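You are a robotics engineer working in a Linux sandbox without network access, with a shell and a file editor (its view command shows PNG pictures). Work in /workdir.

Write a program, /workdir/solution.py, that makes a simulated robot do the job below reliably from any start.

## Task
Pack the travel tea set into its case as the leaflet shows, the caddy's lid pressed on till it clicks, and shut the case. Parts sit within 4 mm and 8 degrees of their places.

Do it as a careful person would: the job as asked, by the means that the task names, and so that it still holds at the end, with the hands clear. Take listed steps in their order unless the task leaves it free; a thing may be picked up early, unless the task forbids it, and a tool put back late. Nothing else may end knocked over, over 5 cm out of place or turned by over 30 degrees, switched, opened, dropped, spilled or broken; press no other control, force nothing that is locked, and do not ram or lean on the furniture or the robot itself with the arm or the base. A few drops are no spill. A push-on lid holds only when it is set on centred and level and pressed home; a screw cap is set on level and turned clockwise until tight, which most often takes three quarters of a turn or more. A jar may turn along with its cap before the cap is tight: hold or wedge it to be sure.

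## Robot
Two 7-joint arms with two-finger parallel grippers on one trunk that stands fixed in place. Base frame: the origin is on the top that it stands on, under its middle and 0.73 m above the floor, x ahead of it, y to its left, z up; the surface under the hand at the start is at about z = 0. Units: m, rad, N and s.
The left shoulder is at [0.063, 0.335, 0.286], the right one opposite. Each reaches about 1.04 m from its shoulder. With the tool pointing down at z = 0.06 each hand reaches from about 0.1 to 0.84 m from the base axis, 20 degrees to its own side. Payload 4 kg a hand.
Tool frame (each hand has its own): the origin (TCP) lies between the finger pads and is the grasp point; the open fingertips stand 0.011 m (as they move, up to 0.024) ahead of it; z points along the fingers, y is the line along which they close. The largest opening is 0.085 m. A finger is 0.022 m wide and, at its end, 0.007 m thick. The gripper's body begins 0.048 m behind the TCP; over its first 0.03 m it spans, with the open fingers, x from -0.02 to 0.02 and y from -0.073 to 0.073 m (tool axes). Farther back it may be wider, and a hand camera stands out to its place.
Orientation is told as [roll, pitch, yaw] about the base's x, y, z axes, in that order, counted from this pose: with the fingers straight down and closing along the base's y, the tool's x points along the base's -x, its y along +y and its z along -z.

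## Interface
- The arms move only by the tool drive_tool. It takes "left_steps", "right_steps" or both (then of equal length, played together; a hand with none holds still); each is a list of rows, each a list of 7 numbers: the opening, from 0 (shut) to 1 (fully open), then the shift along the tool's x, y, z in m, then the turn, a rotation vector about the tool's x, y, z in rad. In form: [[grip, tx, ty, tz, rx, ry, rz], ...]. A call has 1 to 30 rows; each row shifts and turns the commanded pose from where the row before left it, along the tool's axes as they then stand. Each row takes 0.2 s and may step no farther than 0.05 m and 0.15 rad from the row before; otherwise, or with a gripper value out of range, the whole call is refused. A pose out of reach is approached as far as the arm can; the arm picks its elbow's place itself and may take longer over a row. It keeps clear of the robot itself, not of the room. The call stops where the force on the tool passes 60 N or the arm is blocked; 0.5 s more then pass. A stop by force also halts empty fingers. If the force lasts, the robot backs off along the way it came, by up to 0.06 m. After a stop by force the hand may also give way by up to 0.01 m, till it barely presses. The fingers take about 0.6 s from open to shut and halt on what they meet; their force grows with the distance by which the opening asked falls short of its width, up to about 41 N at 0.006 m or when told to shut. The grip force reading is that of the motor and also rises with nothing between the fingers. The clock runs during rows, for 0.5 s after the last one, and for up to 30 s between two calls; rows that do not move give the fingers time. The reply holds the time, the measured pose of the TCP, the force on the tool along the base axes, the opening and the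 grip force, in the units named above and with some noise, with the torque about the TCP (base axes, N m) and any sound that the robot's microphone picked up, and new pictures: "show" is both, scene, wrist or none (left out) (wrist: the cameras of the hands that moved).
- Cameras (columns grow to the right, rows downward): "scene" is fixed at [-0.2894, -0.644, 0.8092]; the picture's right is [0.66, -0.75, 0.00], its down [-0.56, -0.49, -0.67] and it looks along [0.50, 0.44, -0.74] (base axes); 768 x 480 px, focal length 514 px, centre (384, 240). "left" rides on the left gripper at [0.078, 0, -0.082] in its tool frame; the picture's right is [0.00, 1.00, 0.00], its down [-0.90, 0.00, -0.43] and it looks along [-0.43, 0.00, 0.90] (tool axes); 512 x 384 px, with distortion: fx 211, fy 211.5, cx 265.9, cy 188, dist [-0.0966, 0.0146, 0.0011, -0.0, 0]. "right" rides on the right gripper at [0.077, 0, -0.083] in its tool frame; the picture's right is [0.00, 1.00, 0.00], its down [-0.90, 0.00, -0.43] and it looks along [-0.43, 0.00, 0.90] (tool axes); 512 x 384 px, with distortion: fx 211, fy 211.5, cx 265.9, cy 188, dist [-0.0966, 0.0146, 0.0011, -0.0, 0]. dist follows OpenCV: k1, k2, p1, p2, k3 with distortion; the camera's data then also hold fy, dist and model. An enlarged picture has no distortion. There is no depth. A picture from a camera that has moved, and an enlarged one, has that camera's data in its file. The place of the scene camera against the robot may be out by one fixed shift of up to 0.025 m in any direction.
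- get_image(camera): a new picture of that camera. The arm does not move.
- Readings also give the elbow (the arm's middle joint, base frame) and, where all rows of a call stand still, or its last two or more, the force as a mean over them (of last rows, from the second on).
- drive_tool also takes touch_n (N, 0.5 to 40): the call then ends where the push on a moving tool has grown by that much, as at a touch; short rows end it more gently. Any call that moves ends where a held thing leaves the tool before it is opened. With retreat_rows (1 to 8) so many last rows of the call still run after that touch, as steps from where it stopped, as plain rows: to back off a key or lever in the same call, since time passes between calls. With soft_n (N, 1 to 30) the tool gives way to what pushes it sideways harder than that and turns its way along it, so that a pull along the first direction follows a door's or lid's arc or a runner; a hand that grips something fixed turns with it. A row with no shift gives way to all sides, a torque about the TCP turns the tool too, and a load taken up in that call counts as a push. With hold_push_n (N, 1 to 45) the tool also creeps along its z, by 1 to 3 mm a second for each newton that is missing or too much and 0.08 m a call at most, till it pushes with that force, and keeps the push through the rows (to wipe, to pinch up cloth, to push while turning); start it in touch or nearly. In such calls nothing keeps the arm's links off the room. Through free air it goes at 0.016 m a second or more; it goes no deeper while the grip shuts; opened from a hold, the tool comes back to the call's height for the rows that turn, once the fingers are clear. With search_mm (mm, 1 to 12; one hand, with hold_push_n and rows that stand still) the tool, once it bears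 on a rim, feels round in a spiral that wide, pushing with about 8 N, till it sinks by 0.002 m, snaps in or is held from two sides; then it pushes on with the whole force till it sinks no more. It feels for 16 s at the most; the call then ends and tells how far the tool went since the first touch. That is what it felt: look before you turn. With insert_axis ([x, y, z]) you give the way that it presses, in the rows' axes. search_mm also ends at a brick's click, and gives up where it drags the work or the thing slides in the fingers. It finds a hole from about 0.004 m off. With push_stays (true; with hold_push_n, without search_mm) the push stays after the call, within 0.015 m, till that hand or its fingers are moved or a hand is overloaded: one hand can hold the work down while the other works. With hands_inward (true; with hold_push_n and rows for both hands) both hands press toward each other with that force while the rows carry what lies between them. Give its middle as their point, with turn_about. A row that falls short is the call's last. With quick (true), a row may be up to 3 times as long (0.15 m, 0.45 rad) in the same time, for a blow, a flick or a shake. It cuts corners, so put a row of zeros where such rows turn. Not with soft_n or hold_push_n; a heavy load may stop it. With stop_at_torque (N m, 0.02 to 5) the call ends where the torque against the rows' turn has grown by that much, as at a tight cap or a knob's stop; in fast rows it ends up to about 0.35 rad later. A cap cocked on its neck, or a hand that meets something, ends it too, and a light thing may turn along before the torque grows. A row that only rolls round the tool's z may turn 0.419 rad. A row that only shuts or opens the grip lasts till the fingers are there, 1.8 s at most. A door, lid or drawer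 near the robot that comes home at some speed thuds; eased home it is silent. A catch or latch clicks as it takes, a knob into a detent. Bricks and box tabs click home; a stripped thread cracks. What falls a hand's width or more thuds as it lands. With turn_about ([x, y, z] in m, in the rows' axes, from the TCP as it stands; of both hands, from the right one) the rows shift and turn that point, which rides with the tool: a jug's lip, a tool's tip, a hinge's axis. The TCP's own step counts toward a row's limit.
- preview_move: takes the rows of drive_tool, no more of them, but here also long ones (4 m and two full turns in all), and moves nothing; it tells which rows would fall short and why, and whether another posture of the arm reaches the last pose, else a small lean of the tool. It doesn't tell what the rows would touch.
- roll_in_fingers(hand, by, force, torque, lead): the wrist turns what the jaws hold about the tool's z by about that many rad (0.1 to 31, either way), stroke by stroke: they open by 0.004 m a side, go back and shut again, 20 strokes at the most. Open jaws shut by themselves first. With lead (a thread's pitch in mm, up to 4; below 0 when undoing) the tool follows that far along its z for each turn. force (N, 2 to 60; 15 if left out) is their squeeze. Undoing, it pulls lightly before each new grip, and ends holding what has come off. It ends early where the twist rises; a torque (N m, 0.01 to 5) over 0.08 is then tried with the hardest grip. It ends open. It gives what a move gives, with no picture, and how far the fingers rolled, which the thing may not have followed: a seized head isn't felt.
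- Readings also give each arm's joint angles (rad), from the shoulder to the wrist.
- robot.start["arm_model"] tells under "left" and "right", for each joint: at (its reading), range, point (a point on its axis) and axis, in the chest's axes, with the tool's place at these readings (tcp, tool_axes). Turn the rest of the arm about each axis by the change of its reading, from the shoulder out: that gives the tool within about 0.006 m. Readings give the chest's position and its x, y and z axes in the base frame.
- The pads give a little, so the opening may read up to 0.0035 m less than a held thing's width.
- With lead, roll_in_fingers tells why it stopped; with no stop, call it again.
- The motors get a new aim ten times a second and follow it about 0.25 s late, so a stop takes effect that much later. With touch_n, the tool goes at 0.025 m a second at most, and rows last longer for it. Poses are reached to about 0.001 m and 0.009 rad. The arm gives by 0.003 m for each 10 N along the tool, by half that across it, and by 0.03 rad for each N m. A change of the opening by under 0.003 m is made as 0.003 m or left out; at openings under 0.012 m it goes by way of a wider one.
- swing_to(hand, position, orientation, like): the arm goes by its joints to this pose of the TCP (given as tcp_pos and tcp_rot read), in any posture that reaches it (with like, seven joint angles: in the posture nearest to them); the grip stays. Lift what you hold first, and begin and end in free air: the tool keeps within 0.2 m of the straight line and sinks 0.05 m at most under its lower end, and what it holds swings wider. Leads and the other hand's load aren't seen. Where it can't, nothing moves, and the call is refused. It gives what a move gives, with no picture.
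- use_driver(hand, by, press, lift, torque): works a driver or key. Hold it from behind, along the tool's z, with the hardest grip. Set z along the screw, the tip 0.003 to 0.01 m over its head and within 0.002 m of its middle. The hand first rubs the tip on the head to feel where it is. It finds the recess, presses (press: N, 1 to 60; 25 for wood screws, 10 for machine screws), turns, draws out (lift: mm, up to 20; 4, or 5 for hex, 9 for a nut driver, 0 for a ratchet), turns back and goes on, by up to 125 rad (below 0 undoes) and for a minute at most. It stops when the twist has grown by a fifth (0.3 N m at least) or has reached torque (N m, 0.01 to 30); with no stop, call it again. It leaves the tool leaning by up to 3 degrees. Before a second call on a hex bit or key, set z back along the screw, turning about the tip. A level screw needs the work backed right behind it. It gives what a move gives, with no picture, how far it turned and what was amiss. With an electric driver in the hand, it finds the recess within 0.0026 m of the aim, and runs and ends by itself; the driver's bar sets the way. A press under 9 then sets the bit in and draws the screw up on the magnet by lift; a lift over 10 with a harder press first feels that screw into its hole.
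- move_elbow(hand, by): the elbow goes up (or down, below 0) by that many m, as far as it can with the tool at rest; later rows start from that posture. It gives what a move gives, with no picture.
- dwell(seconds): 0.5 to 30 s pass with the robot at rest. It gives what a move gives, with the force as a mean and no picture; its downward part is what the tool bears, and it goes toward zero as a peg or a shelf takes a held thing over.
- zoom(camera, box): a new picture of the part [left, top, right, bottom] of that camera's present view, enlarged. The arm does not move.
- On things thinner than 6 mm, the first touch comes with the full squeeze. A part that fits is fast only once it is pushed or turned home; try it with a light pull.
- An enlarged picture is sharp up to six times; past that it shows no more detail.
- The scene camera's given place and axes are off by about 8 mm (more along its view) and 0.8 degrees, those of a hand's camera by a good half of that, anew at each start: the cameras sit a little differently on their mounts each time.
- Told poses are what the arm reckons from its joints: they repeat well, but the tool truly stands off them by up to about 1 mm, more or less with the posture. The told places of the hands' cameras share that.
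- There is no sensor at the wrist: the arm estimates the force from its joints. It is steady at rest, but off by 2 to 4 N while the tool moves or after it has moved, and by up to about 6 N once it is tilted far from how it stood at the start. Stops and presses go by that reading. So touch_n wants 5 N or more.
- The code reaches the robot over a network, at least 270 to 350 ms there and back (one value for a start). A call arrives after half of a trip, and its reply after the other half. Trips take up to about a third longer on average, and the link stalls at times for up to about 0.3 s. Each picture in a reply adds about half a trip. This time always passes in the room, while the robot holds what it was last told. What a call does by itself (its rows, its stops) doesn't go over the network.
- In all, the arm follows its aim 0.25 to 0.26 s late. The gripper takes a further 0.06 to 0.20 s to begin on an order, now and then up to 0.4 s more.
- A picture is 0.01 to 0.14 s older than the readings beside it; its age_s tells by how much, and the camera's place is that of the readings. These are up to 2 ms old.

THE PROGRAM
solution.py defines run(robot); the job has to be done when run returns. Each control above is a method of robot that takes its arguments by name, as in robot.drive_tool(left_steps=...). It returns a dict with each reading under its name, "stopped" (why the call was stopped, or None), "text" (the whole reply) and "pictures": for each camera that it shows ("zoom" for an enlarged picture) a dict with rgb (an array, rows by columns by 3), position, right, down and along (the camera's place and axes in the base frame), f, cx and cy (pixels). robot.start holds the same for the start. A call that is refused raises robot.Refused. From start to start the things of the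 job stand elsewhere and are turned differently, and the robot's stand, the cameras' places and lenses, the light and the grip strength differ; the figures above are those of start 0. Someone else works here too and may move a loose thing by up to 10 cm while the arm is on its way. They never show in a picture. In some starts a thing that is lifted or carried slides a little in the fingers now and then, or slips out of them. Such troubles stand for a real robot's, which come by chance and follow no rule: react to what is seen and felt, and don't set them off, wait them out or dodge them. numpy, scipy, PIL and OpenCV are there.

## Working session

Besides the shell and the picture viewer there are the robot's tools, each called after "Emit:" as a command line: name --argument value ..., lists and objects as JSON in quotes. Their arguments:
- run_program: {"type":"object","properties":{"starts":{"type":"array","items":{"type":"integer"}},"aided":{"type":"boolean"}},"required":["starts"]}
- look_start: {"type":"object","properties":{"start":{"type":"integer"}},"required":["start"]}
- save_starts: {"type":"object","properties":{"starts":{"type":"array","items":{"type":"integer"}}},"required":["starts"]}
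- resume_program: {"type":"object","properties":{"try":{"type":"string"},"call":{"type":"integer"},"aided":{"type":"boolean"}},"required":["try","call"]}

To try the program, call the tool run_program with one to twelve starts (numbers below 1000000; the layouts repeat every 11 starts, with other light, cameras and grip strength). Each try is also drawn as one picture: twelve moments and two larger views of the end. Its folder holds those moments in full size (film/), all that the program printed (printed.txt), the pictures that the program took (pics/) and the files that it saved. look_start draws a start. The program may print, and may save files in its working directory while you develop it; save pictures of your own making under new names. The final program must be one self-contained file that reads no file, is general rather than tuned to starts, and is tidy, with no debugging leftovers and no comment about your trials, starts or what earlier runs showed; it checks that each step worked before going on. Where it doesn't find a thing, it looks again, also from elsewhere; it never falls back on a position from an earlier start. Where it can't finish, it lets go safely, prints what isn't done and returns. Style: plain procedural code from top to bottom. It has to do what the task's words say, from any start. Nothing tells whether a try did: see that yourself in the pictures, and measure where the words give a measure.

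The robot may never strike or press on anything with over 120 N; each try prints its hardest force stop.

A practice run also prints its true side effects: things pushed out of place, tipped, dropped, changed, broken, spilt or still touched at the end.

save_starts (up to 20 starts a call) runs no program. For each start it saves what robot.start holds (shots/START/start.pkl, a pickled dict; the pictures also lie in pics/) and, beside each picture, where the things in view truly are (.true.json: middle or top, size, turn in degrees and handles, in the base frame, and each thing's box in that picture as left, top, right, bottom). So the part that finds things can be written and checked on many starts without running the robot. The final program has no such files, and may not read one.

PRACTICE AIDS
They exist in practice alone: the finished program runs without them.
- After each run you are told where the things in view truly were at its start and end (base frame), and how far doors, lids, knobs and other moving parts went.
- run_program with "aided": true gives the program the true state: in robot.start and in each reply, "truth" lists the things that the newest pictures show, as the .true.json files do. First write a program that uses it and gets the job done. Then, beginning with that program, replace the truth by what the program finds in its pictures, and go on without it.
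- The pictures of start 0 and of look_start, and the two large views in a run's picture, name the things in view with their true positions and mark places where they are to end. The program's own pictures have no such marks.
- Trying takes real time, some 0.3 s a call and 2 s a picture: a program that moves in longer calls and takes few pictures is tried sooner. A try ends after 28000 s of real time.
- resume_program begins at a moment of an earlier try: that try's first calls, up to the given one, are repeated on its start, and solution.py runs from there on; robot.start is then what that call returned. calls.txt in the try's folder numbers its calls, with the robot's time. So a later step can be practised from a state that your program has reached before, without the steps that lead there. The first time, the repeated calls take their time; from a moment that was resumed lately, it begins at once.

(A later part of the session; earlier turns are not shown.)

```bash
cd /workdir/dev; ls; wc -l src/*.py; cat build.sh; cat t.py
```

```text
base.py
build.sh
cal.pkl
cal0.py
cal1.py
cal2.py
dev_log.py
dev_run1.py
dev_run2.py
dev_x1.py
dev_x2.py
ed.py
geo.py
lay.json
layouts.json
lens.pkl
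lib.py
side.py
src
stack.py
t.py
tcal.py
tcol.py
tdiag.py
tdiag2.py
tfit.py
tid.py
tplan.py
tshape.py
tsweep.py
util.py
xlib.py
  146 src/10_basics.py
  176 src/20_room.py
  213 src/30_plan.py
  178 src/40_shapes.py
  129 src/50_vision.py
  166 src/55_detect.py
  149 src/60_robot.py
  194 src/70_survey.py
  288 src/80_pack.py
  111 src/85_shut.py
 1750 total
#!/bin/bash
# usage: build.sh [dev files...]  -> solution.py
cd /workdir/dev
cat src/*.py "$@" > /workdir/solution.py
python - <<'P'
import ast
s=open('/workdir/solution.py').read().replace('@@LAY@@',open('/workdir/dev/lay.json').read());ast.parse(s);open('/workdir/solution.py','w').write(s);print(s.count('\n'),'lines')
P
from lib import *
def white(ps):
    t=np.vstack([tints(p['rgb']).reshape(-1,2)[p['rgb'][...,1].ravel()>45] for p in ps]);return np.median(t[norm(t,axis=1)<0.3],0)
for s in STARTS[:6]:
    d=setup(s);ps=[conv(p) for p in d['pics'] if p['tag']=='survey']
    state['white']={h:white([p for p in ps if p['hand']==h]) for h in SIDE}
    tr=dict(case=state['case'],leaflet=state['leaflet']);state['case']=None;t0=time.time()
    for kind in tr:
        o=[]
        for p in ps:
            for sc,_,T in sweep(p,[kind],CELLS,2.4)[:1]:
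                F,score,shown=fit(kind,[p],T,(8,8,5,.01,.01,.04),lid_solids(T) if kind=='case' else [],(14,7,3,2))
                o.append((round(float(sc),2),round(float(score),2),round(shown,2),round(float(apart(F,tr[kind])[0]),1),round(float(np.degrees(apart(F,tr[kind])[1])),1)))
        print(s,kind,o,'%.0fs'%(time.time()-t0))
```

```bash
cd /workdir/dev; cat src/10_basics.py src/20_room.py src/30_plan.py
```

```text
"""Packs the travel tea set into its case as the leaflet shows, and shuts the case.

Lengths are in mm and angles in rad; a pose is a 4 x 4 matrix. A part's origin is the middle of
its foot, with the spout toward -x. The case's origin is the middle of its floor, with the hinge
toward +y. Things are found by fitting their edges to pictures from the hand cameras.
"""
from functools import lru_cache
from itertools import product

import cv2
import numpy as np
from numpy.lib.stride_tricks import sliding_window_view
from numpy.linalg import inv, norm
from scipy.ndimage import gaussian_filter1d, minimum_filter1d
from scipy.sparse import csr_matrix
from scipy.sparse.csgraph import dijkstra
from scipy.spatial.transform import Rotation

X, Y, Z = np.eye(3)
FINGERS_DOWN = np.diag([-1., 1., -1., 1.])
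SIDE = {'left': 1, 'right': -1}
FULL_OPENING = 85.
BOARD_TOP = 8.
LID_OPEN = np.radians(108)
LEAFLET_LEAN = np.radians(27)

# Per part: the width that the fingers meet; how many turns leave it the same (0: any); the ways to
# hold it, best first (height, how far the fingertips reach past that, shift along x, roll about x);
# the blocks that hold it, the gripped one first (half length, half width, bottom, top, corner
# radius, shift along x).
KINDS = {
    'pot': dict(width=58., same=1, holds=[(27, 7, 0, 0)],
                blocks=[(29, 29, 0, 47, 29), (11, 4, 9, 43, 3, 36), (11, 6, 21, 47, 3, -36)]),
    'infuser': dict(width=41., same=0, holds=[(31, 6, 0, 0)], blocks=[(21, 21, 0, 32, 21)]),
    'pot lid': dict(width=14., same=0, holds=[(20, 5.5, 0, 0)],
                    blocks=[(7, 7, 11, 24.5, 7), (21.5, 21.5, 0, 9, 21.5), (13, 13, 0, 12, 13)]),
    'pitcher': dict(width=50., same=1, holds=[(48, 12, 0, 0), (34, 9, 0, 0)],
                    blocks=[(25, 25, 0, 62, 25), (5, 3, 50, 62, 3, -25)]),
    'caddy': dict(width=44., same=0, holds=[(38, 11, 0, 0)], blocks=[(22, 22, 0, 56, 22)]),
    'caddy lid': dict(width=44.4, same=0, holds=[(12, 8, 0, 0), (14, 6, 0, 0)], blocks=[(22.2, 22.2, 0, 16, 22.2)]),
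    'cup': dict(width=50., same=0, holds=[(31, 9, 0, 0), (31, 6, 0, 0)], blocks=[(25, 25, 0, 32, 25)]),
    'scoop': dict(width=26., same=2, blocks=[(46, 13, 0, 15, 0)],
                  holds=[(13, 5, along, roll) for roll in (0, -0.2, 0.2) for along in (0, -25, 25)]),
}

# The foam's round pockets (x, y, radius) and the scoop's slot (x, y, half length, half width).
POCKETS = [(-72.3, 26.4, 29.9), (25.9, 28.5, 25.9), (94., 28.5, 22.9), (-90.3, -41.7, 21.5), (-14.2, -41.7, 21.5)]
SLOT = (72.9, -41.7, 46.9, 13.9)
FOAM_TOP = 26.

# The leaflet's steps: the part, its seat in the case, the height of the rim that it passes on
# its way there, and the earlier step whose part it sits in or on.
STEPS = [
    ('pot', (*POCKETS[0][:2], 8.), FOAM_TOP, None),
    ('infuser', (*POCKETS[0][:2], 24.5), 55., 0),
    ('pot lid', (*POCKETS[0][:2], 50.), 56.5, 1),
    ('pitcher', (*POCKETS[1][:2], 8.), FOAM_TOP, None),
    ('caddy', (*POCKETS[2][:2], 8.), FOAM_TOP, None),
    ('caddy lid', (*POCKETS[2][:2], 52.), 64., 4),
    ('cup', (*POCKETS[3][:2], 8.), FOAM_TOP, None),
    ('cup', (*POCKETS[4][:2], 8.), FOAM_TOP, None),
    ('cup', (*POCKETS[3][:2], 17.3), 40., 6),
    ('cup', (*POCKETS[4][:2], 17.3), 40., 7),
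    ('scoop', (*SLOT[:2], 20.), FOAM_TOP, None),
]

# What the program knows and holds at present; run() fills it.
state = {}


# ---------------------------------------------------------------- poses

def pose(at=(0, 0, 0), turn=(0, 0, 0)):
    """Poses from shifts and rotation vectors, each one or many."""
    at, turn = np.broadcast_arrays(np.asarray(at, float), np.asarray(turn, float))
    T = np.zeros(at.shape[:-1] + (4, 4))
    T[..., :3, :3] = Rotation.from_rotvec(turn.reshape(-1, 3).copy()).as_matrix().reshape(at.shape + (3,))
    T[..., :3, 3], T[..., 3, 3] = at, 1
    return T


def about(axis, angle):
    return pose(turn=np.multiply.outer(angle, axis))


def shift(axis, length):
    return pose(np.multiply.outer(length, axis))


def origin(T):
    return T[..., :3, 3]


def turn_of(T):
    return Rotation.from_matrix(T[..., :3, :3].reshape(-1, 3, 3)).as_rotvec().reshape(T.shape[:-2] + (3,))


def turned(T, vectors):
    return vectors @ np.swapaxes(T[..., :3, :3], -1, -2)


def placed(T, points):
    return turned(T, points) + T[..., None, :3, 3]


def dot(a, b):
    return (a * b).sum(-1)


def unit(v):
    return v / (norm(v, axis=-1, keepdims=True) + 1e-12)


def tilt_of(T):
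    return np.arccos(np.clip(np.abs(T[..., 2, 2]), 0, 1))


def yaw_of(T):
    return np.arctan2(T[..., 1, 0] - T[..., 0, 1], T[..., 0, 0] + T[..., 1, 1])


def levelled(T):
    """The pose set flat on the table."""
    return pose(origin(T) * [1, 1, 0], yaw_of(T) * Z)


def apart(A, B):
    """The distance and the angle between two poses."""
    return norm(origin(A) - origin(B), axis=-1), norm(turn_of(inv(A) @ B), axis=-1)


def every(*values):
    """All combinations of the values, as one flat array for each."""
    return [grid.ravel() for grid in np.meshgrid(*values, indexing='ij')]


def between(poses, step=4., angle=0.03):
    """Closely spaced poses on straight lines through the given ones."""
    path = [poses[0]]
    for A, B in zip(poses[:-1], poses[1:]):
        distance, swing = apart(A, B)
        share = np.linspace(0, 1, int(max(distance / step, swing / angle)) + 2)[1:]
        path.extend(shift(origin(B) - origin(A), share) @ A @ about(turn_of(inv(A) @ B), share))


# ---------------------------------------------------------------- the arms and what stands in their way

def other_hand(hand):
    return 'left' if hand == 'right' else 'right'


def shoulder(hand):
    return np.array([60., 330. * SIDE[hand], 286.])


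def posture(hand, T):
    """Joint angles, elbow, wrist and slack to the nearest limit (below 0: out of reach), elbow up."""
    upper, fore = 420., 315.
    wrist = origin(T) - 309.5 * T[..., :3, 2]
    arm = wrist - shoulder(hand)
    reach = norm(arm, axis=-1)
    span = np.clip(reach, 110, upper + fore - 1)
    heading = np.arctan2(arm[..., 1], arm[..., 0])
    rise = np.arcsin(arm[..., 2] / reach) + np.arccos((upper ** 2 + span ** 2 - fore ** 2) / (2 * upper * span))
    out = unit(arm * [1, 1, 0])
    elbow = shoulder(hand) + upper * (np.cos(rise)[..., None] * out + np.sin(rise)[..., None] * Z)
    forearm, across, fingers = unit(wrist - elbow), np.cross(Z, out), T[..., :3, 2]
    hinge = unit(np.cross(forearm, fingers))
    roll = np.arctan2(dot(np.cross(across, hinge), forearm), dot(across, hinge))
    bend = np.arccos(np.clip(dot(forearm, fingers), -1, 1))
    spin = np.arctan2(dot(np.cross(-hinge, T[..., :3, 1]), fingers), dot(-hinge, T[..., :3, 1]))
    fold = np.arccos((span ** 2 - upper ** 2 - fore ** 2) / (2 * upper * fore))
    side = SIDE[hand]
    joints = np.stack([-side * heading, np.pi / 2 - rise, 0 * rise, fold, side * roll, bend, side * spin], -1)
    slack = np.min([(reach - 252) / 100, (718 - reach) / 100, 2.6 - np.abs(heading), 2.5 - np.abs(roll),
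                    2 * (bend - 0.25), 2 * (1.97 - bend), 2.85 - np.abs(spin)], axis=0)
    return joints, elbow, wrist, slack


def high_pose(hand, heading, radius=380.):
    """Fingers down, above everything on the table, with the camera away from the shoulder."""
    foot = pose(shoulder(hand) * [1, 1, 0]) @ about(Z, heading)
    return foot @ pose((radius, 0, 380), np.pi * Z) @ FINGERS_DOWN


def rest_pose(hand):
    return high_pose(hand, SIDE[hand] * 1.0)


def fingertip(opening):
    """How far the fingertips stand ahead of the tool's origin."""
    return np.sqrt(57.5 ** 2 - (opening / 2 - 5.5) ** 2) - 33


def gripper_balls(opening):
    """The gripper with its cameras and wrist as balls (x, y, z, radius) in the tool's frame."""
    tip, half = fingertip(opening), opening / 2
    finger = [(x, half + 3.5, tip - back, 3.5) for x in (-7.5, 0, 7.5) for back in (3.5, 11, 19, 27, 35)]
    finger += [(0, half + 7.5, tip - back, 7) for back in (14, 24, 34)]
    finger += [(x, half + 6, tip - 47, 7.5) for x in (-12, 0, 12)]
    finger += [(0, half + 16, tip - 51, 15), (0, 29 + 0.66 * half, -56, 17),
               (0, 47 + 0.26 * half, -78, 19), (0, 23, -67, 20), (0, 23, -88, 20), (59, 28, -152, 24)]
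    middle = [(0, 0, -67, 20), (-37, 0, -98, 18), (-37, 0, -110, 18), (76, 0, -96, 19), (87, 0, -103, 20),
              (55, 0, -115, 20), (59, 0, -152, 24), (0, 0, -265, 50), (0, 0, -310, 58)]
    middle += [(0, 0, -back, 40) for back in (118, 150, 185, 220)]
    return np.vstack([finger, np.array(finger) * [1, -1, 1, 1], middle])


def part_balls(kind, T):
    """Points all over a part that stands at T, as balls of no size."""
    points = []
    for length, width, bottom, top, corner, *ahead in KINDS[kind]['blocks']:
        x, y, z = every(*[np.linspace(a, b, int((b - a) / 16) + 2)
                          for a, b in ((-length, length), (-width, width), (bottom, top))])
        flat = np.c_[x, y]
        core = np.clip(flat, [corner - length, corner - width], [length - corner, width - corner])
        flat = core + unit(flat - core) * np.minimum(norm(flat - core, axis=1, keepdims=True), corner)
        outside = (np.abs(x) == length) | (np.abs(y) == width) | (z == bottom)
        points.append(np.c_[flat + [sum(ahead), 0], z][outside])
    points = placed(T, np.vstack(points))
    return np.c_[points, np.zeros(len(points))]


def arm_balls(hand, T, balls):
    """Middles and radii, in the base frame, of the tool's balls and of more along the arm."""
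    _, elbow, wrist, _ = posture(hand, T)
    links = [wrist + share * (elbow - wrist) for share in (0.25, 0.5, 0.75)]
    links += [elbow + share * (shoulder(hand) - elbow) for share in (0, 0.2, 0.4)]
    middles = np.concatenate([placed(T, balls[:, :3]), np.stack(links, -2)], -2)
    return middles, np.r_[balls[:, 3], 55, 55, 55, 70, 60, 55]


def block(T, length, width, bottom, top, corner=0, ahead=0):
    """An upright box in the frame T, with rounded corners: a cylinder where they meet."""
    middle = T @ pose((ahead, 0, (bottom + top) / 2))
    half = np.array([length, width, (top - bottom) / 2])
    return inv(middle), half, corner, origin(middle), np.abs(middle[:3, :3]) @ half


def gap(points, solid):
    """The distance of points from a block, below 0 inside it."""
    to_block, half, corner = solid[:3]
    x, y, z = (np.abs(placed(to_block, points)) - half + [corner, corner, 0]).T
    flat = np.hypot(np.maximum(x, 0), np.maximum(y, 0)) + np.minimum(np.maximum(x, y), 0) - corner
    return np.hypot(np.maximum(flat, 0), np.maximum(z, 0)) + np.minimum(np.maximum(flat, z), 0)


def clearance(middles, radii, solids, enough=30.):
    """The least gap between the solids and the balls along the last axis, counted up to enough."""
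    points = middles.reshape(-1, 3)
    radii = np.broadcast_to(radii, middles.shape[:-1]).ravel()
    least = np.full(len(points), enough)
    low = points[:, 2] - radii - enough
    for solid in solids:
        middle, extent = solid[3:]
        near = np.flatnonzero(low < middle[2] + extent[2])
        for axis in (1, 0):
            near = near[np.abs(points[near, axis] - middle[axis]) < extent[axis] + radii[near] + enough]
        least[near] = np.minimum(least[near], gap(points[near], solid) - radii[near])
    return least.reshape(middles.shape[:-1]).min(-1)


def room(hand, T, balls, solids):
    """The clearance of the whole arm with its tool at T, and the slack of its joints."""
    slack = np.asarray(posture(hand, T)[3])
    gaps, near = np.full(slack.shape, -1.), slack > -0.3
    if near.any():
        gaps[near] = clearance(*arm_balls(hand, T[near], balls), solids)
    return gaps, slack


def lid_frame(case, angle):
    """The frame in which the lid, opened by that angle, has the coordinates of the shut lid."""
    return case @ pose((0, 78, 30)) @ about(X, -angle) @ pose((0, -78, -30))


def part_solids(kind, T):
    return [block(T, *sizes) for sizes in KINDS[kind]['blocks']]


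def lid_solids(case):
    lid = lid_frame(case, state['lid'])
    return [block(lid, 130, 77, 30, 87), block(lid @ shift(Y, -85), 16, 8.5, 36, 40)]


def case_solids():
    case = state['case']
    return ([block(case, 130, 77, 0, FOAM_TOP)]
            + [block(case @ shift(Y, y), 130, 2.5, 0, 30) for y in (-74.5, 74.5)]
            + [block(case, 2.5, 77, 0, 30, 0, x) for x in (-127.5, 127.5)])


def stand_solids():
    """The camera pole with its foot, and the columns of both arms."""
    solids = [block(pose(), 85, 50, 0, 130, 45, -30), block(about(Y, -0.2), 35, 35, 0, 1200, 35)]
    for hand in SIDE:
        foot = pose(shoulder(hand) * [1, 1, 0])
        solids += [block(foot, 53, 53, 0, 150, 53), block(foot, 66, 66, 150, 340, 66)]
    return solids


def scenery(but=None):
    """All that stands on the table; but is a part, 'case', 'lid' or 'leaflet' to leave out."""
    solids = stand_solids()
    if state['leaflet'] is not None and but != 'leaflet':
        solids += [block(state['leaflet'] @ about(X, -LEAFLET_LEAN) @ shift(Y, 30), 212, 32, 0, 300),
                   block(state['leaflet'] @ shift(Y, 155), 212, 40, 0, 200)]
    if state['case'] is not None:
        solids += ([] if but == 'case' else case_solids()) + ([] if but == 'lid' else lid_solids(state['case']))
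    return solids + [solid for part in state['parts'] if part is not but
                     for solid in part_solids(part['kind'], part['pose'])]


def solids_for(hand, but=None):
    """All that the hand must not touch: the scenery, the table and the other arm at rest."""
    other = other_hand(hand)
    middles, radii = arm_balls(other, rest_pose(other), np.array([(0, 0, -90, 105), (0, 0, -260, 70)]))
    arm = [block(pose(middle), r + 15, r + 15, -r - 15, r + 15, r) for middle, r in zip(middles, radii)]
    return scenery(but) + arm + [block(pose(), 2000, 2000, -50, 3)]


# ---------------------------------------------------------------- planning

def strain(gaps, slack, least):
    """The cost of standing this near to things and to the joints' limits; endless if too near."""
    cost = (np.maximum(22 - gaps, 0) / 10) ** 2 + 8 * np.maximum(0.5 - slack, 0) ** 2
    return np.where((gaps >= least) & (slack > 0), cost, np.inf)


def passable(hand, path, balls, solids, least):
    gaps, slack = room(hand, path, balls, solids)
    jumps = np.abs(np.diff(posture(hand, path)[0], axis=0)).max(axis=1)
    return (gaps >= least) & (slack > min(slack[0], slack[-1], 0) - 0.05) & np.r_[True, jumps < 0.5]


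def lattice(hand, A, B, twist):
    """Poses on an arc round the shoulder from A to B, with copies moved sideways and upward."""
    centre = shoulder(hand) * [1, 1, 0]
    a, b = [complex(*(origin(T) - centre)[:2]) for T in (A, B)]
    count = int(max(apart(A, B)[0] / 28, abs(twist) / 0.16, apart(A, B)[1] / 0.16)) + 3
    share = np.linspace(0, 1, count)
    headings = np.angle([a, b])
    spot = np.interp(share, [0, 1], np.abs([a, b])) * np.exp(1j * np.interp(share, [0, 1], headings))
    arc = about(Z, twist * share) @ about(turn_of(about(Z, -twist) @ B @ inv(A)), share) @ A
    arc[:, :3, 3] = centre + np.c_[spot.real, spot.imag, np.interp(share, [0, 1], [A[2, 3], B[2, 3]])]
    way = (b - a) * 1j if abs(b - a) > 30 else a
    sideways, up = every(np.arange(-6, 7) * 30., np.arange(12) * 28.)
    moves = pose(np.outer(sideways, unit(np.array([way.real, way.imag, 0]))) + np.outer(up, Z))
    return (moves @ arc[:, None]).reshape(count, 13, 12, 4, 4)


def cheapest_way(nodes, joints, cost, first, last):
    """The cheapest chain of neighbouring lattice nodes from the first to the last, or None."""
    number = np.arange(cost.size).reshape(cost.shape)
    starts, ends = [], []
    for step in zip(*every((0, 1), (-1, 0, 1), (-1, 0, 1))):
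        source = tuple(slice(max(-s, 0), n - max(s, 0)) for s, n in zip(step, cost.shape))
        target = tuple(slice(max(s, 0), n - max(-s, 0)) for s, n in zip(step, cost.shape))
        starts.append(number[source].ravel())
        ends.append(number[target].ravel())
    i, j, cost = np.concatenate(starts), np.concatenate(ends), cost.ravel()
    open_ = np.isfinite(cost[i] + cost[j]) & (np.abs(joints[i] - joints[j]).max(axis=1) < 0.8)
    i, j = i[open_], j[open_]
    weight = (norm(origin(nodes[i]) - origin(nodes[j]), axis=1) + 5) * (cost[i] + cost[j])
    total, before = dijkstra(csr_matrix((weight, (i, j)), (cost.size,) * 2), indices=first, return_predecessors=True)
    if not np.isfinite(total[last]):
        return None
    chain = [last]
    while chain[-1] != first:
        chain.append(before[chain[-1]])
    return chain[::-1]


def direct_route(hand, A, B, balls, solids):
    """A free path from A to B that keeps low and away from things, or None."""
    ends = room(hand, np.array([A, B]), balls, solids)[0].min()
    line = between([A, B])
    if apart(A, B)[0] < 200 and passable(hand, line, balls, solids, min(ends - 1, 15)).all():
        return line
    change = posture(hand, B)[0] - posture(hand, A)[0]
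    expected = -SIDE[hand] * (change[0] + change[6] + 0.4 * change[4])
    twists = yaw_of(B @ inv(A)) + 2 * np.pi * np.arange(-1, 2)
    for twist in sorted(twists[np.abs(twists - expected) < 4], key=lambda t: abs(t - expected)):
        grid = lattice(hand, A, B, twist)
        nodes = grid.reshape(-1, 4, 4)
        joints = posture(hand, nodes)[0]
        cost = 1 + strain(*room(hand, nodes, balls, solids), 4) + nodes[:, 2, 3] / 150
        first, last = np.ravel_multi_index(([0, len(grid) - 1], [6, 6], [0, 0]), grid.shape[:3])
        cost[[first, last]] = 1
        for _ in range(8):
            chain = cheapest_way(nodes, joints, cost.reshape(grid.shape[:3]), first, last)
            if chain is None:
                break
            path = between(nodes[chain])
            free = passable(hand, path, balls, solids, min(ends - 1, 4))
            if free.all():
                return path
            nearest = np.argmin(norm(origin(nodes[chain]) - origin(path[np.argmin(free)]), axis=1))
            cost[chain[int(np.clip(nearest, 1, len(chain) - 2))]] = np.inf
    return None


def route(hand, A, B, balls, solids):
    path = direct_route(hand, A, B, balls, solids)
    if path is None:
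        stop = high_pose(hand, np.angle(complex(*((origin(A) + origin(B)) / 2 - shoulder(hand))[:2])))
        legs = [direct_route(hand, A, stop, balls, solids), direct_route(hand, stop, B, balls, solids)]
        if all(leg is not None for leg in legs) and room(hand, stop, balls, solids)[0] > 10:
            return np.concatenate(legs)
    return path


@lru_cache
def holds(kind):
    """Tool poses in a part's frame, one column for each side of the part, and the cost of each."""
    shape = KINDS[kind]
    sides = np.radians([0, 180] if kind == 'scoop' else np.arange(0, 360, 15))
    rank, lean, side = every(range(len(shape['holds'])), np.radians(np.arange(-72, 73, 8)), sides)
    height, bite, along, roll = np.array(shape['holds'], float)[rank].T
    touch = np.c_[-5 * np.clip(lean / 0.5, -1, 1), 0 * lean, fingertip(shape['width']) - bite]
    tools = (pose(np.c_[along, 0 * along, height]) @ about(X, roll) @ about(Z, side) @ about(Y, lean)
             @ FINGERS_DOWN @ pose(-touch))
    cost = 5 * lean ** 2 + 1.5 * np.abs(lean) + 0.1 * np.abs(along) + 20 * np.abs(roll) + 1.2 * (rank > 0)
    cost += 3 * np.abs(np.sin(side)) * (shape['same'] == 1)
    own = part_solids(kind, pose())
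    for opening, solids in ((wide_opening(kind), own), (shape['width'], own[1:])):
        balls = gripper_balls(opening)
        cost[clearance(placed(tools, balls[:, :3]), balls[:, 3], solids) < 1.5] = np.inf
    return tools.reshape(-1, len(sides), 4, 4), cost.reshape(-1, len(sides))


def wide_opening(kind):
    return KINDS[kind]['width'] + 16


def loose_opening(kind):
    return KINDS[kind]['width'] + 8


def backed_off(T, length=70.):
    return T @ shift(Z, -length)


def lifted(T):
    """Where a part that is gripped at T is taken first: up, and back from under any overhang."""
    return pose(-70 * T[..., :3, 2] * [1, 1, 0] + 35 * Z) @ T


def pick_cost(hand, part, tools):
    """The cost of reaching each tool pose with open fingers, gripping the part and lifting it."""
    kind = part['kind']
    wide, shut = gripper_balls(wide_opening(kind)), gripper_balls(KINDS[kind]['width'])
    others, cost = solids_for(hand, part), 0
    for T, balls, least in ((tools, wide, 2.5), (tools, shut, 2.5), (backed_off(tools, 35), wide, 2.5),
                            (backed_off(tools), wide, 6), (lifted(tools), shut, 6)):
        cost = cost + strain(*room(hand, T, balls, others), least) / 3
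    return cost


def seat_cost(hand, part, tools, depth):
    """The cost of lowering the part by depth to each tool pose, and how far above it to let go."""
    loose, solids = gripper_balls(loose_opening(part['kind'])), solids_for(hand, part)
    tips, drop = loose[loose[:, 2] > loose[0, 2] - 16], np.full(tools.shape[:-2], 11.)
    for height in np.arange(10., -1, -1):
        free = clearance(placed(shift(Z, height) @ tools, tips[:, :3]), tips[:, 3], solids, 2.) >= 1.3
        drop = np.where(free & (drop == height + 1), height, drop)
    end, cost = shift(Z, drop) @ tools, np.where(drop < min(11, depth - 2), 0.5 * drop, np.inf)
    for T, least in ((end, 1.3), (shift(Z, depth / 2 + 8) @ tools, 2), (shift(Z, depth + 16) @ tools, 5),
                     (backed_off(end, 30), 2), (backed_off(end), 5)):
        cost = cost + strain(*room(hand, T, loose, solids), least) / 3
    return cost, drop


def same_turns(kind):
    count = KINDS[kind]['same'] or 24
    return about(Z, 2 * np.pi * np.arange(count) / count)


def best_holds(part, seat, depth):
    """(cost, hand, hold) for each way to take the part that also lets it reach the seat, best first."""
    tools, own_cost = holds(part['kind'])
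    sides, found = tools.shape[1], []
    for hand in SIDE:
        total = own_cost + pick_cost(hand, part, part['pose'] @ tools) + 0.7 * (hand != state['hand'])
        if seat is not None:
            there = seat_cost(hand, part, seat @ tools, depth)[0]
            spins = [posture(hand, T @ tools)[0][..., 6] for T in (part['pose'], seat)]
            total = total + np.min([np.roll(there, k, 1) + 0.2 * np.abs(np.roll(spins[1], k, 1) - spins[0])
                                    for k in range(0, sides, sides // len(same_turns(part['kind'])))], axis=0)
        found += [(total[index], hand, tools[index]) for index in zip(*np.nonzero(np.isfinite(total)))]
    return sorted(found, key=lambda way: way[0])


def tab_pinch(case, angle, lean, skew, camera_side):
    """The tool pinching the lid's tab by its side edges; it leans to the front and is skewed sideways."""
    spot = origin(lid_frame(pose(), angle) @ pose((0, -91, 38)))
    return (case @ pose(spot) @ about(X, lean) @ about(Y, skew) @ about(Z, camera_side * np.pi / 2) @ FINGERS_DOWN
            @ pose((3.5 * camera_side, 0, 7.5 - fingertip(32))))


def lid_swings():
    """(cost, hand, tool poses, last lid angle) for each way to lead the lid down by its tab, best first."""
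    case, found = state['case'], []
    angles = np.linspace(state['lid'], np.radians(3), 22)
    leans = np.radians(np.arange(-60, 76, 5))
    pinched, wide = gripper_balls(32), gripper_balls(44)
    for hand, skew, camera_side in product(SIDE, np.radians([0, 5, -5, 10, -10]), (1, -1)):
        solids = solids_for(hand, 'lid')
        tools = np.array([tab_pinch(case, angle, leans, skew, camera_side) for angle in angles])
        cost = strain(*room(hand, tools, wide, solids), 5)
        for k, angle in enumerate(angles):
            shell = [block(lid_frame(case, angle), 130, 77, 30, 87)]
            cost[k, np.minimum(*[room(hand, tools[k], b, shell)[0] for b in (pinched, wide)]) < 1.2] = np.inf
        cost[0] += strain(*room(hand, backed_off(tools[0]), wide, solids + lid_solids(case)), 6)
        joints = posture(hand, tools)[0]
        change = leans[:, None] - leans
        totals, came_from = [cost[0]], []
        for k in range(1, len(angles)):
            pivot = np.abs(change + angles[k] - angles[k - 1]) * (12 if angles[k] > 1.3 else 2)
            smooth = (np.abs(change) < 0.2) & (np.abs(joints[k][:, None] - joints[k - 1]).max(-1) < 0.8)
            step = np.where(smooth, totals[-1] + pivot, np.inf)
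            if not np.isfinite(step.min(1) + cost[k]).any():
                break
            totals.append(step.min(1) + cost[k])
            came_from.append(step.argmin(1))
        chain = [int(np.argmin(totals[-1]))]
        for sources in came_from[::-1]:
            chain.insert(0, sources[chain[0]])
        last = angles[len(chain) - 1]
        if last < 0.8:
            found.append((totals[-1].min() + 300 * last + 60 * abs(skew), hand, tools[np.arange(len(chain)), chain], last))
    return sorted(found, key=lambda way: way[0])
```

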